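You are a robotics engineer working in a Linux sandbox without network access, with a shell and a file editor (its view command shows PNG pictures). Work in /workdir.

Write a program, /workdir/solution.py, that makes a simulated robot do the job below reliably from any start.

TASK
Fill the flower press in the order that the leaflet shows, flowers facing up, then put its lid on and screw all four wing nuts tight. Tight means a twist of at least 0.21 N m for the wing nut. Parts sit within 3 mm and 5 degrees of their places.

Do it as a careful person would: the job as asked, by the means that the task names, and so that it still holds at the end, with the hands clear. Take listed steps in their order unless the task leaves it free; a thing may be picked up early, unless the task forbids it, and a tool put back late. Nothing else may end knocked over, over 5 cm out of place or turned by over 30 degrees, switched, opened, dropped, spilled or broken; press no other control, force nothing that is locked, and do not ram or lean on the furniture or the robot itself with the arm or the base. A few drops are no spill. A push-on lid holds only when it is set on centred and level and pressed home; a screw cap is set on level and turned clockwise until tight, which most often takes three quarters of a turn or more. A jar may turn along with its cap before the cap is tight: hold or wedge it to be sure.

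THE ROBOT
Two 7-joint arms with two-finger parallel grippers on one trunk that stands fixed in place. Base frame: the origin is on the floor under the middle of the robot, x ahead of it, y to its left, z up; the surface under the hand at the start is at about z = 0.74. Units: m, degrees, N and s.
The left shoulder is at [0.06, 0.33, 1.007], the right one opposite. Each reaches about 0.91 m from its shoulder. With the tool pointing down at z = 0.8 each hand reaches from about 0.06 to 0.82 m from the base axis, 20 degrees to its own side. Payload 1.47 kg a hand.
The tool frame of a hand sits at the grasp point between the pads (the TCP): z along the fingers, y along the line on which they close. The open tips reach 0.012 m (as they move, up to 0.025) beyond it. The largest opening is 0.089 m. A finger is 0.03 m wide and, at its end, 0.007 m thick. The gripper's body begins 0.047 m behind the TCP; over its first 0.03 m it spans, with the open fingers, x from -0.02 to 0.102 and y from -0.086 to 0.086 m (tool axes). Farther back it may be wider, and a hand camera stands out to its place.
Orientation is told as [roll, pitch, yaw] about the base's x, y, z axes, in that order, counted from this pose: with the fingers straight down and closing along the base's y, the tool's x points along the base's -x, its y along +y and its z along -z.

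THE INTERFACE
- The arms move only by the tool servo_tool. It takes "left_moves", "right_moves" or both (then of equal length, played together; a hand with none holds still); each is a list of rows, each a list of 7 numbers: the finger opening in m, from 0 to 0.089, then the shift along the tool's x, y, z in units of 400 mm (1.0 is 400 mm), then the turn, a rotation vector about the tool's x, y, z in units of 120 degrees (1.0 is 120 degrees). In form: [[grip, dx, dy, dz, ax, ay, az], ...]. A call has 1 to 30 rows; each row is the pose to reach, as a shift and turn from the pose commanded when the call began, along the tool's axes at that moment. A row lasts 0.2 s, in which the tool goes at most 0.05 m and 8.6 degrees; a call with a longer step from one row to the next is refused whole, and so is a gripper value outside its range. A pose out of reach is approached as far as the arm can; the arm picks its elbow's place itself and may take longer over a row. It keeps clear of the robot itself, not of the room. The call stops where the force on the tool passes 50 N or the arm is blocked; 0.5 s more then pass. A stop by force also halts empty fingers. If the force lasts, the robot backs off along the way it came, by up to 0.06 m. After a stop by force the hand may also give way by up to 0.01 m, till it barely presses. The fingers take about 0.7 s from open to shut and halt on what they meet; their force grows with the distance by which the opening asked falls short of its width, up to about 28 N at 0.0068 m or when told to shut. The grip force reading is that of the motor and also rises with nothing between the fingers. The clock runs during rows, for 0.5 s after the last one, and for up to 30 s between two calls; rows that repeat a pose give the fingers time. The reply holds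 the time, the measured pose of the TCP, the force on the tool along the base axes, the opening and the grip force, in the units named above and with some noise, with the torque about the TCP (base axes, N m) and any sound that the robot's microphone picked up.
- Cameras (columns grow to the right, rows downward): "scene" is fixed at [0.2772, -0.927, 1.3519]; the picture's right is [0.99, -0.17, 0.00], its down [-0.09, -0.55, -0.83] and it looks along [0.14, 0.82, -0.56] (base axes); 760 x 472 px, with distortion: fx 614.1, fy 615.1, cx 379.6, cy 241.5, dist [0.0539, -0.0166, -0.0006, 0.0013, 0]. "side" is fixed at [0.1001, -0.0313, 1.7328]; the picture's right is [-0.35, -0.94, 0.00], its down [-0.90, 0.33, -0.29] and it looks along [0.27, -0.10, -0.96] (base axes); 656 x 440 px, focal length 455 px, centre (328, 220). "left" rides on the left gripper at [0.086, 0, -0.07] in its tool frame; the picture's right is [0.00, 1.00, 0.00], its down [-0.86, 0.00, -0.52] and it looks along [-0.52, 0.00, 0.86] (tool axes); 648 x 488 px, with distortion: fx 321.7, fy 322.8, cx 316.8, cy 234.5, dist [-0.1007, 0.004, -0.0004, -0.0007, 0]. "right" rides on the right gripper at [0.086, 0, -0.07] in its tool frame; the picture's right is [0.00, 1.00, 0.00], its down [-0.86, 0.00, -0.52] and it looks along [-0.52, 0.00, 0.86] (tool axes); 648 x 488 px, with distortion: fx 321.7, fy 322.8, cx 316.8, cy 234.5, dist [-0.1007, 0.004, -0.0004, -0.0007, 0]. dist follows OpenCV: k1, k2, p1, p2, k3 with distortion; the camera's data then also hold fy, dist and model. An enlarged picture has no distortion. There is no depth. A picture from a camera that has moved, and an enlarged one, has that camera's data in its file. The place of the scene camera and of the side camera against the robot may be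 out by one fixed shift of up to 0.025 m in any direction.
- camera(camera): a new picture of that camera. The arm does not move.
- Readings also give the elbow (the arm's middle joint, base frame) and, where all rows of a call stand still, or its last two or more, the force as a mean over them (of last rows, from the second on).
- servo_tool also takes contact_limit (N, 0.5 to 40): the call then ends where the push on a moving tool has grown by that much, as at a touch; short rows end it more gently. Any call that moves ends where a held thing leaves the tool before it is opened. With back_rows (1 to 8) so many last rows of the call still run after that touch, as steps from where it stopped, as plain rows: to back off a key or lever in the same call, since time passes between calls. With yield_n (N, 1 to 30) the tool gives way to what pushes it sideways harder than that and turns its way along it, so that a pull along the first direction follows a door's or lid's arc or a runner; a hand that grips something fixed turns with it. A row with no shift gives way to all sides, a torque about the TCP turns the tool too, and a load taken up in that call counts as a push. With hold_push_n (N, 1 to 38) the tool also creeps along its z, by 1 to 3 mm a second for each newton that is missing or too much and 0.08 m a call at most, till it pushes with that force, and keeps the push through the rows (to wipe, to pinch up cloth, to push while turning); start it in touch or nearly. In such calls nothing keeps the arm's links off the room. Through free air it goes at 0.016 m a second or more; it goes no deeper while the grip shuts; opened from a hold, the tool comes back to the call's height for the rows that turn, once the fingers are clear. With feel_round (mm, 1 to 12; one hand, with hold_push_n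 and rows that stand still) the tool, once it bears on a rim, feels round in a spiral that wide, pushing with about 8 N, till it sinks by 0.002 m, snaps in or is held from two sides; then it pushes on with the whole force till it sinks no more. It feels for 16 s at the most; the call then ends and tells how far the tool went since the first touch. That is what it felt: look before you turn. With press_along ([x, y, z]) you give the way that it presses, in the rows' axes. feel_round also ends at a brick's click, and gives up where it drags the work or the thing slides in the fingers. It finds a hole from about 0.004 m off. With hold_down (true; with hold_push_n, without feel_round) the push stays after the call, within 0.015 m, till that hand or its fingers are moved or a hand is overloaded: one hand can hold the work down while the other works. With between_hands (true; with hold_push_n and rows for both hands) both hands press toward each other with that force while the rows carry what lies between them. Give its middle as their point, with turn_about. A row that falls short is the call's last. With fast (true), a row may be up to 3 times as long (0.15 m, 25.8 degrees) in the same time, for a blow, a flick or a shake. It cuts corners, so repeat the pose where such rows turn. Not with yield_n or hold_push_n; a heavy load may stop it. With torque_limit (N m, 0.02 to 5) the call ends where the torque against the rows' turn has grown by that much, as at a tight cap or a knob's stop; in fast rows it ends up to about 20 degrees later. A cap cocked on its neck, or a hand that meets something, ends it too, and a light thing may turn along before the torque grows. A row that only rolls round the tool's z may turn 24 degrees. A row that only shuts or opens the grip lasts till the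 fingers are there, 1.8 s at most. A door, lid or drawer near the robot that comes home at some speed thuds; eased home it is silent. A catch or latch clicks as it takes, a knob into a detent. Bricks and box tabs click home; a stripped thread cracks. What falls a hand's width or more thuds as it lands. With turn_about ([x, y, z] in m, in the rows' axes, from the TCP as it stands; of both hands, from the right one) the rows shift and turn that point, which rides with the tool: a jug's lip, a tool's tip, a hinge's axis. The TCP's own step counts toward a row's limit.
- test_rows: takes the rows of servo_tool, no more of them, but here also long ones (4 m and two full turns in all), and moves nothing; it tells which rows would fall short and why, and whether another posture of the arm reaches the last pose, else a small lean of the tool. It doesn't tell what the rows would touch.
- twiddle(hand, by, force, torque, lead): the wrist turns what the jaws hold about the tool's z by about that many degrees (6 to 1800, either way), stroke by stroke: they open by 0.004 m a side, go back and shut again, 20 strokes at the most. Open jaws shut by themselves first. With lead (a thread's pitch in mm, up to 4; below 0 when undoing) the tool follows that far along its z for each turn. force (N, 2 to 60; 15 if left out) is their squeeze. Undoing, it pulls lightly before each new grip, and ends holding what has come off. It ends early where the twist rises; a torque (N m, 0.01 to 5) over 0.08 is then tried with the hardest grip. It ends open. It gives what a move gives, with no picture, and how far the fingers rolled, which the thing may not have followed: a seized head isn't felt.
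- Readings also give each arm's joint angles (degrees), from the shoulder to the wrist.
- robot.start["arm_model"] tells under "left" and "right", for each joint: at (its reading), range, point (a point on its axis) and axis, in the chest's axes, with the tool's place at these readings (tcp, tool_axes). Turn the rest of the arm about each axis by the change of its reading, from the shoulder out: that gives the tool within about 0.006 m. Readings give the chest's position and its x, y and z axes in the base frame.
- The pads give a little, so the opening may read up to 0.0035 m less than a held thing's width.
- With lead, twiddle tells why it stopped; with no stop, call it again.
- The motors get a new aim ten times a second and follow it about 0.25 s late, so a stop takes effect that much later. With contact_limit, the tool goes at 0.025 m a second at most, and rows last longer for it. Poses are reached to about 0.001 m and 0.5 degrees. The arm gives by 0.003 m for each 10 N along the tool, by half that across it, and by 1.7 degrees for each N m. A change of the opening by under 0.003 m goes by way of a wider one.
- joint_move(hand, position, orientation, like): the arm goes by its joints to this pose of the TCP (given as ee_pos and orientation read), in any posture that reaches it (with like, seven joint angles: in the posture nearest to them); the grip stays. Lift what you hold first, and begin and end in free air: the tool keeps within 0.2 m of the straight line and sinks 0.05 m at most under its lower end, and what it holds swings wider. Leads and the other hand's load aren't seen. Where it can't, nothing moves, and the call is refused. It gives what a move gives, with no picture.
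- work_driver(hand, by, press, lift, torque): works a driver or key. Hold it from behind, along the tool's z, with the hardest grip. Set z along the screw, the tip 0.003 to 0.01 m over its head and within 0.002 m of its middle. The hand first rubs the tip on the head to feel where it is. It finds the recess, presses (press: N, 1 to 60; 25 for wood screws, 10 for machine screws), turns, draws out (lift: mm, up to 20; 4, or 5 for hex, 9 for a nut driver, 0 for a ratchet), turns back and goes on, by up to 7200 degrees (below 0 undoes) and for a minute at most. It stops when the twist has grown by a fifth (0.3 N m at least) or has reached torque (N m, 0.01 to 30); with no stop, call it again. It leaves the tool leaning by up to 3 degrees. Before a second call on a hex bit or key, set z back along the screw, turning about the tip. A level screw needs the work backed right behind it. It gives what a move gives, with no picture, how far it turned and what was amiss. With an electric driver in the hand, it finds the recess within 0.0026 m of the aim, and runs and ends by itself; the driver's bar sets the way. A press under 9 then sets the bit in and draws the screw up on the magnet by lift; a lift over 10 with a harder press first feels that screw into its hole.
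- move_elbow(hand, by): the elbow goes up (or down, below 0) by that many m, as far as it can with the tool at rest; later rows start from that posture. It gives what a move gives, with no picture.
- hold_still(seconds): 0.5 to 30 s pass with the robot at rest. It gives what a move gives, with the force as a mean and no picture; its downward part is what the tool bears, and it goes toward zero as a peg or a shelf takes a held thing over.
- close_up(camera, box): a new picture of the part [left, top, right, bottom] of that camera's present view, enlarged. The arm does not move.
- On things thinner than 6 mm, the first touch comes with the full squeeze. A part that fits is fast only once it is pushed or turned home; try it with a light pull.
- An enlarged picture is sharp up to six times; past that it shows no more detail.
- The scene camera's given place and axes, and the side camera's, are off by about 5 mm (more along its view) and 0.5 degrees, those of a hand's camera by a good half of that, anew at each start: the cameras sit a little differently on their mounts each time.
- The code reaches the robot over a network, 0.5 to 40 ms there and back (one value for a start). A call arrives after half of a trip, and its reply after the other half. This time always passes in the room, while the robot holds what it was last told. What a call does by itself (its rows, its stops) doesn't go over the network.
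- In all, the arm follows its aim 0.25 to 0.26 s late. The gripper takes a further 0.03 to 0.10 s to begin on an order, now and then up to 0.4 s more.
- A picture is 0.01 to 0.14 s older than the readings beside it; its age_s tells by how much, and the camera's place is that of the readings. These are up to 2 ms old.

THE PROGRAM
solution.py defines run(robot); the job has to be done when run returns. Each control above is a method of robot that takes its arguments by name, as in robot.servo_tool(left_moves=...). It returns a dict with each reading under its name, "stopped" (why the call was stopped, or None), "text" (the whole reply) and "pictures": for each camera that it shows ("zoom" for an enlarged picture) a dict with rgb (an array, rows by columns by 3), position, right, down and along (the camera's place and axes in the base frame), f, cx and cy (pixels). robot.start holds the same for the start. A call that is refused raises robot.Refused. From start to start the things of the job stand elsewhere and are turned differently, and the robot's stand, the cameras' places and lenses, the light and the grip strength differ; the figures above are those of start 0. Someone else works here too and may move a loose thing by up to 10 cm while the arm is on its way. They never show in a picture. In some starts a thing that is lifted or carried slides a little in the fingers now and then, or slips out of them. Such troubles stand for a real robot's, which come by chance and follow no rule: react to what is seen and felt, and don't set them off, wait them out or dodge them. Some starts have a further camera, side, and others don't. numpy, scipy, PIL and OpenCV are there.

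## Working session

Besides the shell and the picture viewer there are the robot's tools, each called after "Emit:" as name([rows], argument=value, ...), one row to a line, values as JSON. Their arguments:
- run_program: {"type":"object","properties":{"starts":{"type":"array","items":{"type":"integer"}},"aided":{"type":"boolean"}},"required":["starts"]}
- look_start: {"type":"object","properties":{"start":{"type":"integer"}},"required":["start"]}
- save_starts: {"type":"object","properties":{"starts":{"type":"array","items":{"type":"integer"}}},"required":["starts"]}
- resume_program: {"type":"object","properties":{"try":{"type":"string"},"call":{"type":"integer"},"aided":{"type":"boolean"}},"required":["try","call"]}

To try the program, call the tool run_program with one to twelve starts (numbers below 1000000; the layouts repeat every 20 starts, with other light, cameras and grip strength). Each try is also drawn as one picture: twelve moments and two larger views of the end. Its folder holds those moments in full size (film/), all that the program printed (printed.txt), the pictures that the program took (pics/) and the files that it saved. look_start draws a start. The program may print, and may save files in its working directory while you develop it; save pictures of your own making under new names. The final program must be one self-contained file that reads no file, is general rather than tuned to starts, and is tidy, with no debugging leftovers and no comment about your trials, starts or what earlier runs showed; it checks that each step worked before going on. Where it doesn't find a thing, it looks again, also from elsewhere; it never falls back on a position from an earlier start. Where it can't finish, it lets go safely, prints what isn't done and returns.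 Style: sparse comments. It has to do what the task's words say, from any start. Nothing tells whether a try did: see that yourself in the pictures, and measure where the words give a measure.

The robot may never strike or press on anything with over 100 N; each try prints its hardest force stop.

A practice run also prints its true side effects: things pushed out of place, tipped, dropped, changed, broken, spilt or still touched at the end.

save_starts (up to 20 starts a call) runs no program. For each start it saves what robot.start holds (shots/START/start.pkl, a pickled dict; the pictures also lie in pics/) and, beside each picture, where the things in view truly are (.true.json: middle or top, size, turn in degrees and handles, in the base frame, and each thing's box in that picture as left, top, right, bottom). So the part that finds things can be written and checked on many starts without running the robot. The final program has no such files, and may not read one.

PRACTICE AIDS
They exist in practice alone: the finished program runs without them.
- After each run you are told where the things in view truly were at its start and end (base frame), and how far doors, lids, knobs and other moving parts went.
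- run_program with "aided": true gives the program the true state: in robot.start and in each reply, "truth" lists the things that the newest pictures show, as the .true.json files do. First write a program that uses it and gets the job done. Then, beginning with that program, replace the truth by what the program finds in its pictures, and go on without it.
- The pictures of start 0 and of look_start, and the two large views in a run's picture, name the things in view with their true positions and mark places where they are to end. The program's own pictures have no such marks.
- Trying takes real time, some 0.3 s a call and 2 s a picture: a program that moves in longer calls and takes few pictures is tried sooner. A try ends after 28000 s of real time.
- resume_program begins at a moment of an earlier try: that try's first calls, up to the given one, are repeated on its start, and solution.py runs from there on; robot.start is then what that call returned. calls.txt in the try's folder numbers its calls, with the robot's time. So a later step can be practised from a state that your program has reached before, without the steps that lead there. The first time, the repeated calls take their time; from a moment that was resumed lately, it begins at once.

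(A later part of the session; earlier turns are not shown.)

```bash
cd /workdir && grep -l -E " drag \(| rub \(" runs/*/log.txt; for f in $(grep -l -E " drag \(" runs/*/log.txt); do echo == $f; grep -E " drag \(| scoop_sheet \(|LOOSE" $f | cut -c1-200; done; echo; grep -c " hand_over (" runs/*/log.txt | grep -v ":0"; echo; grep -h " scoop_sheet (" runs/*/log.txt | cut -c1-170
```

```text
runs/027_start127/log.txt
runs/029_start160/log.txt
runs/029_start162/log.txt
runs/029_start164/log.txt
runs/029_start166/log.txt
runs/029_start167/log.txt
runs/029_start171/log.txt
runs/029_start173/log.txt
runs/029_start178/log.txt
runs/032_start108/log.txt
runs/032_start112/log.txt
runs/032_start118/log.txt
runs/032_start119/log.txt
runs/033_start215/log.txt
runs/033_start218/log.txt
runs/033_start227/log.txt
runs/037_start261/log.txt
== runs/027_start127/log.txt
   #118 t267 drag (P(-6.4,-6.3,3.0|0.0,0.0,0.1) P(0.0,0.0,3.0|0.0,0.0,0.0)) -> None
== runs/029_start160/log.txt
   #89 t206 drag (P(-0.1,-0.9,3.0|0.0,0.0,-5.8) P(0.0,0.0,3.0|0.0,0.0,0.0)) -> None
   #95 t226 drag (P(-0.5,-1.0,3.0|0.0,0.0,-4.9) P(0.0,0.0,3.0|0.0,0.0,0.0)) -> None
== runs/029_start162/log.txt
   #213 t463 drag (P(-1.0,-0.4,13.0|0.0,0.0,6.2) P(0.0,0.0,13.0|0.0,0.0,0.0)) -> None
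   #219 t485 drag (P(-1.2,-0.3,13.0|0.0,0.0,6.0) P(0.0,0.0,13.0|0.0,0.0,0.0)) -> None
   #225 t508 drag (P(-1.1,-0.4,13.0|0.0,0.0,5.8) P(0.0,0.0,13.0|0.0,0.0,0.0)) -> None
   #231 t530 drag (P(-0.4,-0.4,13.0|0.0,0.0,5.7) P(0.0,0.0,13.0|0.0,0.0,0.0)) -> None
   #264 t618 drag (P(-0.7,-0.8,13.0|0.0,0.0,5.7) P(0.0,0.0,13.0|0.0,0.0,0.0)) -> None
   #275 t654 drag (P(-0.8,-0.7,13.0|0.0,0.0,5.5) P(0.0,0.0,13.0|0.0,0.0,0.0)) -> None
   #288 t692 drag (P(-1.0,-0.6,13.0|0.0,0.0,5.3) P(0.0,0.0,13.0|0.0,0.0,0.0)) -> None
   #298 t727 drag (P(-1.3,-0.5,13.0|0.0,0.0,5.1) P(0.0,0.0,13.0|0.0,0.0,0.0)) -> None
   #330 t810 drag (P(-1.2,-0.6,13.0|0.0,0.0,5.0) P(0.0,0.0,13.0|0.0,0.0,0.0)) -> None
   #341 t847 drag (P(-0.6,-0.1,13.0|0.0,0.0,4.9) P(0.0,0.0,13.0|0.0,0.0,0.0)) -> None
   #351 t883 drag (P(-1.0,-0.5,13.0|0.0,0.0,4.7) P(0.0,0.0,13.0|0.0,0.0,0.0)) -> None
   #363 t922 drag (P(-0.3,0.2,13.0|0.0,0.0,4.6) P(0.0,0.0,13.0|0.0,0.0,0.0)) -> None
   #396 t1007 drag (P(-1.0,-0.3,13.0|0.0,0.0,4.4) P(0.0,0.0,13.0|0.0,0.0,0.0)) -> None
== runs/029_start164/log.txt
   #171 t373 drag (P(-0.3,-0.3,10.0|0.0,0.0,-6.8) P(0.0,0.0,10.0|0.0,0.0,0.0)) -> None
   #182 t409 drag (P(-0.5,-0.4,10.0|0.0,0.0,-6.6) P(0.0,0.0,10.0|0.0,0.0,0.0)) -> None
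   #192 t444 drag (P(-1.1,-0.4,10.0|0.0,0.0,-6.1) P(0.0,0.0,10.0|0.0,0.0,0.0)) -> None
   #202 t478 drag (P(-1.1,-0.5,10.0|0.0,0.0,-6.0) P(0.0,0.0,10.0|0.0,0.0,0.0)) -> None
   #230 t547 drag (P(-1.1,-0.5,10.0|0.0,0.0,-5.8) P(0.0,0.0,10.0|0.0,0.0,0.0)) -> None
   #236 t570 drag (P(-1.4,-0.2,10.0|0.0,0.0,-5.5) P(0.0,0.0,10.0|0.0,0.0,0.0)) -> None
   #242 t594 drag (P(-1.5,-0.1,10.0|0.0,0.0,-5.2) P(0.0,0.0,10.0|0.0,0.0,0.0)) -> None
   #248 t617 drag (P(-1.2,-0.5,10.0|0.0,0.0,-5.0) P(0.0,0.0,10.0|0.0,0.0,0.0)) -> None
   #276 t684 drag (P(-1.3,-0.3,10.0|0.0,0.0,-4.8) P(0.0,0.0,10.0|0.0,0.0,0.0)) -> None
   #282 t707 drag (P(-0.9,-0.7,10.0|0.0,0.0,-4.6) P(0.0,0.0,10.0|0.0,0.0,0.0)) -> None
== runs/029_start166/log.txt
   #117 t264 drag (P(-0.6,-0.6,3.0|0.0,0.0,6.1) P(0.0,0.0,3.0|0.0,0.0,0.0)) -> None
   #124 t286 drag (P(-0.1,-0.4,3.0|0.0,0.0,4.9) P(0.0,0.0,3.0|0.0,0.0,0.0)) -> None
== runs/029_start167/log.txt
   #106 t240 scoop_sheet (P(57.7,296.5,3.0|0.2,8.6,3.4) T8) -> (left P(20.0,0.0,79.2|-90.0,0.0,0.0))
   #244 t523 drag (P(0.1,0.6,10.0|0.0,0.0,-5.6) P(0.0,0.0,10.0|0.0,0.0,0.0)) -> None
   #258 t566 drag (P(0.4,-0.7,10.0|0.0,0.0,-5.5) P(0.0,0.0,10.0|0.0,0.0,0.0)) -> None
   #271 t603 drag (P(-0.6,-1.0,10.0|0.0,0.0,-5.1) P(0.0,0.0,10.0|0.0,0.0,0.0)) -> None
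   #283 t642 drag (P(-0.7,-0.9,10.0|0.0,0.0,-5.1) P(0.0,0.0,10.0|0.0,0.0,0.0)) -> None
   #317 t725 drag (P(-0.2,0.5,10.0|0.0,0.0,-4.9) P(0.0,0.0,10.0|0.0,0.0,0.0)) -> None
   #325 t750 drag (P(-0.7,0.3,10.0|0.0,0.0,-4.7) P(0.0,0.0,10.0|0.0,0.0,0.0)) -> None
   #332 t776 drag (P(-0.9,-0.9,10.0|0.0,0.0,-4.5) P(0.0,0.0,10.0|0.0,0.0,0.0)) -> None
== runs/029_start171/log.txt
   #138 t299 scoop_sheet (P(-13.3,-16.3,20.9|-8.6,13.3,75.7) (P(0.0,0.0,0.0|0.0,180.0,0.0))) -> (left P(-20.0,0.0,72.2|0.0,127.3,-127.3))
   #177 t395 drag (P(1.2,-0.1,5.0|0.0,0.0,5.2) P(0.0,0.0,5.0|0.0,0.0,0.0)) -> None
   #183 t413 drag (P(0.3,-0.3,5.0|0.0,0.0,4.9) P(0.0,0.0,5.0|0.0,0.0,0.0)) -> None
   #189 t430 drag (P(-0.9,-1.1,5.0|0.0,0.0,4.9) P(0.0,0.0,5.0|0.0,0.0,0.0)) -> None
   #235 t532 scoop_sheet (P(-86.6,252.2,46.1|-5.4,-52.9,72.8) T8) -> (left P(-20.0,0.0,72.2|69.3,69.3,-69.3))
   #329 t761 scoop_sheet (P(-64.9,12.9,21.5|-9.7,-24.7,93.5) T8) -> (right P(0.0,0.0,72.2|-69.3,69.3,69.3))
   #379 t880 drag (P(0.4,1.4,15.0|0.0,0.0,-4.9) P(0.0,0.0,15.0|0.0,0.0,0.0)) -> None
   #392 t922 drag (P(-1.0,0.0,15.0|0.0,0.0,-4.6) P(0.0,0.0,15.0|0.0,0.0,0.0)) -> None
== runs/029_start178/log.txt
   #224 t490 drag (P(-0.2,0.2,15.0|0.0,0.0,5.1) P(0.0,0.0,15.0|0.0,0.0,0.0)) -> None
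   #237 t527 drag (P(0.6,-0.1,15.0|0.0,0.0,4.9) P(0.0,0.0,15.0|0.0,0.0,0.0)) -> None
   #247 t556 drag (P(-0.2,-0.5,15.0|0.0,0.0,4.8) P(0.0,0.0,15.0|0.0,0.0,0.0)) -> None
   #258 t587 drag (P(-0.5,-0.9,15.0|0.0,0.0,4.6) P(0.0,0.0,15.0|0.0,0.0,0.0)) -> None
   #294 t669 drag (P(-0.6,-1.2,15.0|0.0,0.0,4.3) P(0.0,0.0,15.0|0.0,0.0,0.0)) -> None
   #300 t687 drag (P(-0.6,-1.3,15.0|0.0,0.0,4.1) P(0.0,0.0,15.0|0.0,0.0,0.0)) -> None
== runs/032_start108/log.txt
   #235 t520 drag (P(1.2,0.9,15.0|0.0,0.0,-2.5) P(0.0,0.0,15.0|0.0,0.0,0.0)) -> None
== runs/033_start215/log.txt
   #211 t470 drag (P(-0.1,-1.8,15.0|0.0,0.0,-4.1) P(0.0,0.0,15.0|0.0,0.0,0.0)) -> None
   #221 t504 drag (P(-0.6,-1.3,15.0|0.0,0.0,-3.2) P(0.0,0.0,15.0|0.0,0.0,0.0)) -> None
== runs/033_start227/log.txt
   #238 t519 scoop_sheet (P(-1.8,-3.1,23.5|-5.1,5.1,-3.8) (P(0.0,0.0,0.0|0.0,0.0,0.0))) -> (right P(20.0,0.0,72.2|90.0,-0.0,0.0))
   #262 t577 drag (P(0.1,1.3,15.0|0.0,0.0,-2.4) P(0.0,0.0,15.0|0.0,0.0,0.0)) -> None
== runs/037_start261/log.txt
    #102 t203 scoop_sheet (P(13.6,250.5,15.5|-13.3,-2.3,69.8) T8) -> (right P(33.7,0.0,70.7|-80.9,-46.7,-46.7))
      #156 t333 drag (P(-53.6,185.0,2.5|0.7,-7.3,-6.4) P(-135.0,185.0,-6.0|0.0,0.0,0.0)) -> None
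      #185 t396 drag (P(-75.3,187.1,0.8|-4.1,-4.8,87.9) P(-135.0,187.1,-6.0|0.0,0.0,90.0)) -> None
      #206 t430 drag (P(-85.2,188.1,-0.4|0.4,-5.3,-0.7) P(0.0,375.0,-6.0|0.0,0.0,0.0)) -> None
      #228 t478 drag (P(-85.1,188.0,-0.5|0.4,-5.3,-0.7) P(80.0,375.0,-6.0|0.0,0.0,-0.0)) -> None
      #285 t585 drag (P(39.6,340.9,0.6|-0.0,-6.2,-7.6) P(39.6,375.0,-6.0|0.0,0.0,0.0)) -> None

runs/027_start120/log.txt:2
runs/027_start121/log.txt:1
runs/027_start122/log.txt:2
runs/027_start124/log.txt:2
runs/027_start125/log.txt:1
runs/027_start126/log.txt:1
runs/027_start129/log.txt:1
runs/027_start130/log.txt:3
runs/028_start154/log.txt:1
runs/029_start162/log.txt:1
runs/029_start166/log.txt:2
runs/029_start167/log.txt:2
runs/029_start173/log.txt:2
runs/030_start180/log.txt:1
runs/031_start203/log.txt:1
runs/031_start206/log.txt:2
runs/031_start209/log.txt:1
runs/033_start218/log.txt:1
runs/033_start223/log.txt:1
runs/034_start121/log.txt:2
runs/035_start220/log.txt:1
runs/037_start261/log.txt:1

   #126 t249 scoop_sheet (P(60.2,-185.3,3.1|-1.3,7.8,-20.5) 0.002 (P(0.0,0.0,0.0|0.0,0.0,0.0))) -> (right P(-0.0,0.0,86.9|-84.9,-35.2,-35.2))
   #294 t608 scoop_sheet (P(-31.6,329.9,5.4|-0.1,0.2,31.4) 0.003 (P(0.0,0.0,0.0|0.0,0.0,0.0) P(0.0,0.0,0.0|0.0,0.0,90.0) P(0.0,0.0,0.0|0.0,0.0,-90.0) P(0.0,0.0,0.0|0.0,0.
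   #346 t741 scoop_sheet (P(-39.0,184.5,7.8|1.1,-12.2,-10.2) 0.003 (P(0.0,0.0,0.0|0.0,0.0,0.0) P(0.0,0.0,0.0|0.0,0.0,90.0) P(0.0,0.0,0.0|0.0,0.0,-90.0) P(0.0,0.0,0.0|0.0,
   #131 t266 scoop_sheet (P(7.2,-34.4,26.9|-19.8,-1.4,-6.7) 0.002 (P(0.0,0.0,0.0|0.0,0.0,0.0))) -> (right P(-20.0,0.0,72.2|90.0,-0.0,0.0))
   #216 t434 scoop_sheet (P(-27.1,352.7,8.4|0.6,1.9,-28.5) 0.003 (P(0.0,0.0,0.0|0.0,0.0,0.0) P(0.0,0.0,0.0|0.0,0.0,90.0) P(0.0,0.0,0.0|0.0,0.0,-90.0) P(0.0,0.0,0.0|0.0,0.
   #128 t259 scoop_sheet (P(52.2,-191.8,3.9|-2.3,8.2,-29.9) 0.002 (P(0.0,0.0,0.0|0.0,0.0,0.0))) -> (right P(-2.8,0.0,79.1|-75.7,-58.1,-58.1))
   #200 t417 scoop_sheet (P(-11.9,133.1,12.7|0.3,-15.9,-1.7) 0.003 (P(0.0,0.0,0.0|0.0,0.0,0.0) P(0.0,0.0,0.0|0.0,0.0,90.0) P(0.0,0.0,0.0|0.0,0.0,-90.0) P(0.0,0.0,0.0|0.0,
   #122 t251 scoop_sheet (P(95.1,-144.0,-1.1|1.5,6.6,25.2) 0.002 (P(0.0,0.0,0.0|0.0,0.0,0.0))) -> (right P(19.3,0.0,88.3|-87.8,-23.5,-23.5))
   #132 t275 scoop_sheet (P(55.6,-181.6,7.0|0.8,-4.1,-23.9) 0.002 (P(0.0,0.0,0.0|0.0,0.0,0.0))) -> (right P(0.0,0.0,72.2|-90.0,0.0,0.0))
   #208 t438 scoop_sheet (P(-35.1,319.3,6.2|-0.1,-0.2,27.0) 0.003 (P(0.0,0.0,0.0|0.0,0.0,0.0) P(0.0,0.0,0.0|0.0,0.0,90.0) P(0.0,0.0,0.0|0.0,0.0,-90.0) P(0.0,0.0,0.0|0.0,0
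   #125 t258 scoop_sheet (P(47.9,-213.0,5.8|0.7,10.7,23.0) 0.002 (P(0.0,0.0,0.0|0.0,0.0,0.0))) -> (left P(35.9,0.0,68.7|-89.4,11.8,11.8))
   #163 t323 scoop_sheet (P(-16.7,282.1,12.3|-6.0,-0.4,-6.1) 0.003 (P(0.0,0.0,0.0|0.0,0.0,0.0) P(0.0,0.0,0.0|0.0,0.0,90.0) P(0.0,0.0,0.0|0.0,0.0,-90.0) P(0.0,0.0,0.0|0.0,
   #182 t378 scoop_sheet (P(-1.3,8.5,24.8|10.2,-9.5,2.5) 0.003 (P(0.0,0.0,0.0|0.0,0.0,0.0) P(0.0,0.0,0.0|0.0,0.0,90.0) P(0.0,0.0,0.0|0.0,0.0,-90.0) P(0.0,0.0,0.0|0.0,0.0,
   #252 t525 scoop_sheet (P(6.8,29.5,27.8|2.2,-19.6,15.4) 0.003 (P(0.0,0.0,0.0|0.0,0.0,0.0) P(0.0,0.0,0.0|0.0,0.0,90.0) P(0.0,0.0,0.0|0.0,0.0,-90.0) P(0.0,0.0,0.0|0.0,0.0
   #436 t918 scoop_sheet (P(12.7,38.4,29.3|-35.5,-8.3,25.0) 0.003 (P(0.0,0.0,0.0|0.0,0.0,0.0) P(0.0,0.0,0.0|0.0,0.0,90.0) P(0.0,0.0,0.0|0.0,0.0,-90.0) P(0.0,0.0,0.0|0.0,0
   #507 t1065 scoop_sheet (P(12.8,41.0,28.3|-33.8,-8.4,27.4) 0.003 (P(0.0,0.0,0.0|0.0,0.0,0.0) P(0.0,0.0,0.0|0.0,0.0,90.0) P(0.0,0.0,0.0|0.0,0.0,-90.0) P(0.0,0.0,0.0|0.0,
   #579 t1211 scoop_sheet (P(3.0,25.8,27.0|1.5,-18.5,10.2) 0.003 (P(0.0,0.0,0.0|0.0,0.0,0.0) P(0.0,0.0,0.0|0.0,0.0,90.0) P(0.0,0.0,0.0|0.0,0.0,-90.0) P(0.0,0.0,0.0|0.0,0.
   #665 t1391 scoop_sheet (P(4.5,26.8,27.4|1.7,-18.6,10.9) 0.003 (P(0.0,0.0,0.0|0.0,0.0,0.0) P(0.0,0.0,0.0|0.0,0.0,90.0) P(0.0,0.0,0.0|0.0,0.0,-90.0) P(0.0,0.0,0.0|0.0,0.
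   #710 t1487 scoop_sheet (P(-6.9,7.7,24.5|9.1,-9.8,-5.3) 0.003 (P(0.0,0.0,0.0|0.0,0.0,0.0) P(0.0,0.0,0.0|0.0,0.0,90.0) P(0.0,0.0,0.0|0.0,0.0,-90.0) P(0.0,0.0,0.0|0.0,0.0
   #296 t617 scoop_sheet (P(-22.9,308.5,6.5|0.1,0.0,20.2) T8) -> (left P(-20.0,0.0,76.2|-90.0,0.0,0.0))
   #185 t393 scoop_sheet (P(-14.4,-158.0,0.1|-0.2,-6.9,2.1) (P(0.0,0.0,0.0|0.0,0.0,0.0))) -> (right P(39.1,0.0,83.9|-15.7,119.3,119.3))
   #113 t236 scoop_sheet (P(-86.5,254.7,46.3|-24.1,-45.9,67.7) T8) -> (left P(-20.0,0.0,72.2|69.3,69.3,-69.3))
   #106 t240 scoop_sheet (P(57.7,296.5,3.0|0.2,8.6,3.4) T8) -> (left P(20.0,0.0,79.2|-90.0,0.0,0.0))
   #138 t299 scoop_sheet (P(-13.3,-16.3,20.9|-8.6,13.3,75.7) (P(0.0,0.0,0.0|0.0,180.0,0.0))) -> (left P(-20.0,0.0,72.2|0.0,127.3,-127.3))
   #235 t532 scoop_sheet (P(-86.6,252.2,46.1|-5.4,-52.9,72.8) T8) -> (left P(-20.0,0.0,72.2|69.3,69.3,-69.3))
   #329 t761 scoop_sheet (P(-64.9,12.9,21.5|-9.7,-24.7,93.5) T8) -> (right P(0.0,0.0,72.2|-69.3,69.3,69.3))
   #117 t258 scoop_sheet (P(31.3,297.1,6.1|2.3,-0.8,17.1) T8) -> (left P(-20.0,0.0,76.2|-90.0,0.0,0.0))
   #205 t469 scoop_sheet (P(-107.0,223.8,8.4|4.3,2.9,70.9) T8) -> (right P(-20.0,0.0,72.2|-69.3,-69.3,-69.3))
   #143 t317 scoop_sheet (P(-41.5,227.8,7.1|-10.2,-10.1,89.9) T8) -> (left P(-0.0,0.0,82.9|-41.8,100.8,100.8))
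   #282 t621 scoop_sheet (P(-3.1,-3.1,23.6|-5.3,4.9,-2.2) (P(0.0,0.0,0.0|0.0,0.0,0.0))) -> (right P(0.0,0.0,72.2|90.0,-0.0,0.0))
   #176 t396 scoop_sheet (P(-30.2,-261.8,0.9|-7.6,0.9,-11.2) (P(0.0,0.0,0.0|0.0,0.0,0.0))) -> (right P(0.0,0.0,82.9|84.9,-35.2,35.2))
   #238 t519 scoop_sheet (P(-1.8,-3.1,23.5|-5.1,5.1,-3.8) (P(0.0,0.0,0.0|0.0,0.0,0.0))) -> (right P(20.0,0.0,72.2|90.0,-0.0,0.0))
   #97 t198 scoop_sheet (P(23.5,245.7,15.9|-7.4,5.4,69.9) T8) -> (left P(-20.0,0.0,72.2|-69.3,-69.3,-69.3))
   #240 t459 scoop_sheet (P(-2.9,-4.7,23.5|-5.2,5.3,-3.2) (P(0.0,0.0,0.0|0.0,0.0,0.0))) -> (right P(20.0,0.0,72.2|90.0,-0.0,0.0))
    #102 t203 scoop_sheet (P(13.6,250.5,15.5|-13.3,-2.3,69.8) T8) -> (right P(33.7,0.0,70.7|-80.9,-46.7,-46.7))
```

```bash
cd /workdir && grep -n -A16 "^def clutter_round\|^def warm_points" src/b_vision.py; grep -n "^SHEET\|^FLAT\|^TURNS\|^OVER\|^RIM" src/b_vision.py; grep -n -A14 "^def outline\|^def polygon\|^def circle" src/b_vision.py; grep -h -B1 " rub (" runs/03[2-5]*/log.txt | cut -c1-200 | head -20; diff src_old14/c_job.py src/c_job.py
```

```text
397:def warm_points(view, plane, half):
398-    """The points of a plane where brass or wood is seen."""
399-    image, points = view.flat(plane, half, 0.002)
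400-    return points[warmth(image) > 0.28]
401-
402-
403:def clutter_round(view, plate, plane):
404-    """The points of a plane where brass or wood is seen beside a sheet."""
405-    points = warm_points(view, plane, (0.16, 0.16))
406-    eye, local = plate.inverse() @ view.camera.p, plate.inverse() @ points
407-    x, y, _ = np.abs(eye + (local - eye) * eye[2] / (eye - local)[:, 2:]).T
408-    return points[(np.maximum(x, y) > SHEET_HALF + 0.003) | (x + y > SHEET_HALF + FLAT + 0.004)]
409-
410-
411-def nut_on_bolt(view, base, corner):
412-    """The heading of the wings of the nut on this bolt, or None if it bears no nut."""
413-    def colours(points):
414-        return np.nan_to_num(view.sample(view.project(bolt @ points)))
415-
416-    def brass_at(points):
417-        rgb = colours(points)
418-        yellow = np.clip((yellowness(rgb) - yellowness(wood) - 0.02) / 0.08, 0, 1) * (warmth(rgb) > 0.15)
419-        return np.maximum(yellow, rgb[..., 1] > 1.2 * wood[1])
26:FLAT = SHEET_HALF - CHAMFER
27:SHEET = all_round(outline([(SHEET_HALF, -FLAT), (SHEET_HALF, FLAT), (FLAT, SHEET_HALF)], closed=False))
28:TURNS = [Pose(R=rot(Z, turn)) for turn in (0, 90, -90, 180)]
29:OVER = Pose(R=rot(Y, 180))
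34:RIM = all_round(outline([(PLATE_HALF, -0.06), (PLATE_HALF, 0.06)], closed=False))
3:def outline(corners, z=0.0, piece=0.01, closed=True):
4-    """A counter-clockwise outline as short pieces: both ends and a point 1 m out from the middle."""
5-    points = [vec(x, y, z) for x, y in corners]
6-    pieces = []
7-    for a, b in zip(points, points[1:] + points[:1] * closed):
8-        marks = np.linspace(a, b, max(1, round(np.linalg.norm(b - a) / piece)) + 1)
9-        pieces += [(p, q, (p + q) / 2 + unit(np.cross(b - a, Z))) for p, q in zip(marks, marks[1:])]
10-    return np.array(pieces)
11-
12-
13-def all_round(shape):
14-    return np.concatenate([shape @ rot(Z, 90 * k).T for k in range(4)])
15-
16-
17:def circle(x, y, radius, count=8):
18-    return [(x + radius * np.cos(a), y + radius * np.sin(a)) for a in np.arange(count) * 2 * np.pi / count]
19-
20-
21-def split(shape):
22-    middle = shape[:, :2].mean(1)
23-    return middle, shape[:, 2] - middle
24-
25-
26-FLAT = SHEET_HALF - CHAMFER
27-SHEET = all_round(outline([(SHEET_HALF, -FLAT), (SHEET_HALF, FLAT), (FLAT, SHEET_HALF)], closed=False))
28-TURNS = [Pose(R=rot(Z, turn)) for turn in (0, 90, -90, 180)]
29-OVER = Pose(R=rot(Y, 180))
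30-STANDING = Pose((0, 0, SHEET_HALF), rot(Y, -90))
31-SIDES = all_round(outline([(PLATE_HALF, -0.035), (PLATE_HALF, 0.035)], closed=False))
     press z 784.2 -> 784.1 xy [ 0.48   -0.1351] F [-0.6 -0.9  0.3] [-0.4  1.   2.6] M [-0.03  0.03 -0.06]
    #235 t520 rub (right P(480.4,-134.7,796.6|4.5,179.9,0.0) P(479.2,-135.6,796.6|0.6,180.0,0.0) 0.089) -> None
--
     press z 817.6 -> 805.1 xy [ 0.582  -0.0232] F [0.4 0.6 0.6] [-0.2  1.5  2.2] M [0.02 0.03 0.  ]
    #639 t1285 rub (right P(560.6,-0.5,819.6|179.9,-6.9,0.0) P(581.8,-21.7,819.6|179.9,-6.9,0.0) 0) -> None
--
     press z 817.5 -> 807.9 xy [ 0.575  -0.0248] F [0.1 0.4 0.9] [-0.1  0.9  2.6] M [ 0.04 -0.01 -0.03]
    #680 t1371 rub (right P(554.7,-3.7,820.1|117.2,-136.6,-0.0) P(575.9,-24.9,820.1|117.2,-136.6,-0.0) 0) -> None
--
     press z 817.5 -> 807.3 xy [ 0.5798 -0.0268] F [ 0.7 -1.   0.1] [-0.7 -0.7  2.3] M [ 0.05  0.01 -0.01]
    #701 t1416 rub (right P(557.8,-6.2,818.6|141.5,111.2,0.0) P(579.1,-27.4,818.6|141.5,111.2,0.0) 0) -> None
--
     press z 817.4 -> 816.9 xy [ 0.571  -0.0359] F [0.6 0.8 1. ] [-2.9  0.8  2.3] M [0.03 0.06 0.06]
    #724 t1467 rub (right P(561.4,-9.3,818.8|157.4,-87.4,0.0) P(572.9,-37.0,818.8|157.4,-87.4,0.0) 0) -> None
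--
     press z 819.7 -> 812.0 xy [ 0.5837 -0.0373] F [-0.7 -0.1  1.4] [ 0.3  1.4 -0.7] M [ 0.01 -0.02  0.02]
    #745 t1517 rub (right P(570.8,-10.5,821.2|153.1,-94.7,0.0) P(582.3,-38.2,821.2|153.1,-94.7,0.0) 0) -> None
--
     press z 820.0 -> 805.1 xy [ 0.5244 -0.1679] F [-1.   0.1  1.4] [-0.6  1.2  3. ] M [-0.05 -0.01 -0.04]
    #642 t1321 rub (right P(552.6,-156.4,820.6|106.6,145.0,0.0) P(525.0,-168.0,820.6|106.6,145.0,0.0) 0) -> None
391a392,394
>                 if 0.35 < agreed <= 0.65:
>                     drooping, better = refine([view], seen, SHEET, 0.004, range(6))
>                     seen, agreed = drooping, better - 0.2
408c411
<         """Where a held sheet is offered, face up, and the grip by which the other hand takes it."""
---
>         """The pose in which a held sheet is offered, and the grip by which the other hand takes it."""
410,416c413,424
<         slants = sorted((0, 14, 22, 28), key=lambda slant: not self.layable(
<             taker, edge_grip(taker.side, slant).inverse(), TURNS[:1]))
<         for turn in (0, 90, -90, 180):
<             grip = Pose(R=rot(Z, turn * taker.side)) @ edge_grip(taker.side, slants[0])
<             sheet = Pose((0.45, 0, 0.97), rot(Z, 90 - heading(giver.side * (grip.R - hold.R)[:, 2])))
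<             if np.linalg.norm(grip.p - hold.p) > 0.095 and (sheet @ hold).R[0, 2] > -0.5:
<                 return sheet, grip
---
>         grips = [edge_grip(taker.side, slant) for slant in (0, 14, 22, 28)]
>         best = min(grips, key=lambda grip: not self.layable(taker, grip.inverse(), TURNS[:1]))
>         body = KDTree(hold @ hand_points(0.026))
>         for grip in [best] + [Pose(R=rot(Z, turn * taker.side)) @ grips[0] for turn in (90, -90, 180)]:
>             if np.linalg.norm(grip.p - hold.p) < 0.095 or body.query(grip @ hand_points(0.026))[0].min() < 0.03:
>                 continue
>             level = rot(Z, 90 - heading(giver.side * (grip.R - hold.R)[:, 2]))
>             # The sheet slopes so that both hands point downward, which keeps their wrists off the trunk.
>             for slope, back in itertools.product((80, 50, 120), (0.02, 0.07, 0.11)):
>                 sheet = Pose(self.base.p + (-back, 0, 0.2), rot(Y, slope * (level @ grip.R)[0, 2]) @ level)
>                 if all(arm.reaches(sheet @ tool.slid(0, 0, z=-0.06)) for arm, tool in ((giver, hold), (taker, grip))):
>                     return sheet, grip
423,425c431,433
<         offer = self.meeting(giver, held)[0] @ held.inverse()
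<         giver.fly(offer + 0.08 * Z, (-10, 0, 10, 100, 80, 90, 0))
<         giver.move(offer, rest=1)
---
>         shown = Pose(self.base.p + (-0.02, 0, 0.2), rot(Z, -90 * giver.side - heading(held.R[2]))) @ held.inverse()
>         giver.fly(shown + 0.08 * Z, (-10, 0, 10, 100, 80, 90, 0))
>         giver.move(shown, rest=1)
427a436
>         taker.move(taker.within_reach(sheet @ grip.slid(0, 0, z=-0.08) + 0.06 * Z), opening=0.026)
430c439
<         taker.move((sheet @ grip).slid(0, 0, z=-0.07) + 0.13 * Z, (sheet @ grip).slid(0, 0, z=-0.04), opening=0.026)
---
>         taker.move(sheet @ grip.slid(0, 0, z=-0.04))
435c444
<         giver.move(giver.aim.slid(0, 0, z=-0.06), step=0.015)
---
>         giver.move(giver.aim.slid(0, 0, z=-0.05), step=0.015)
```

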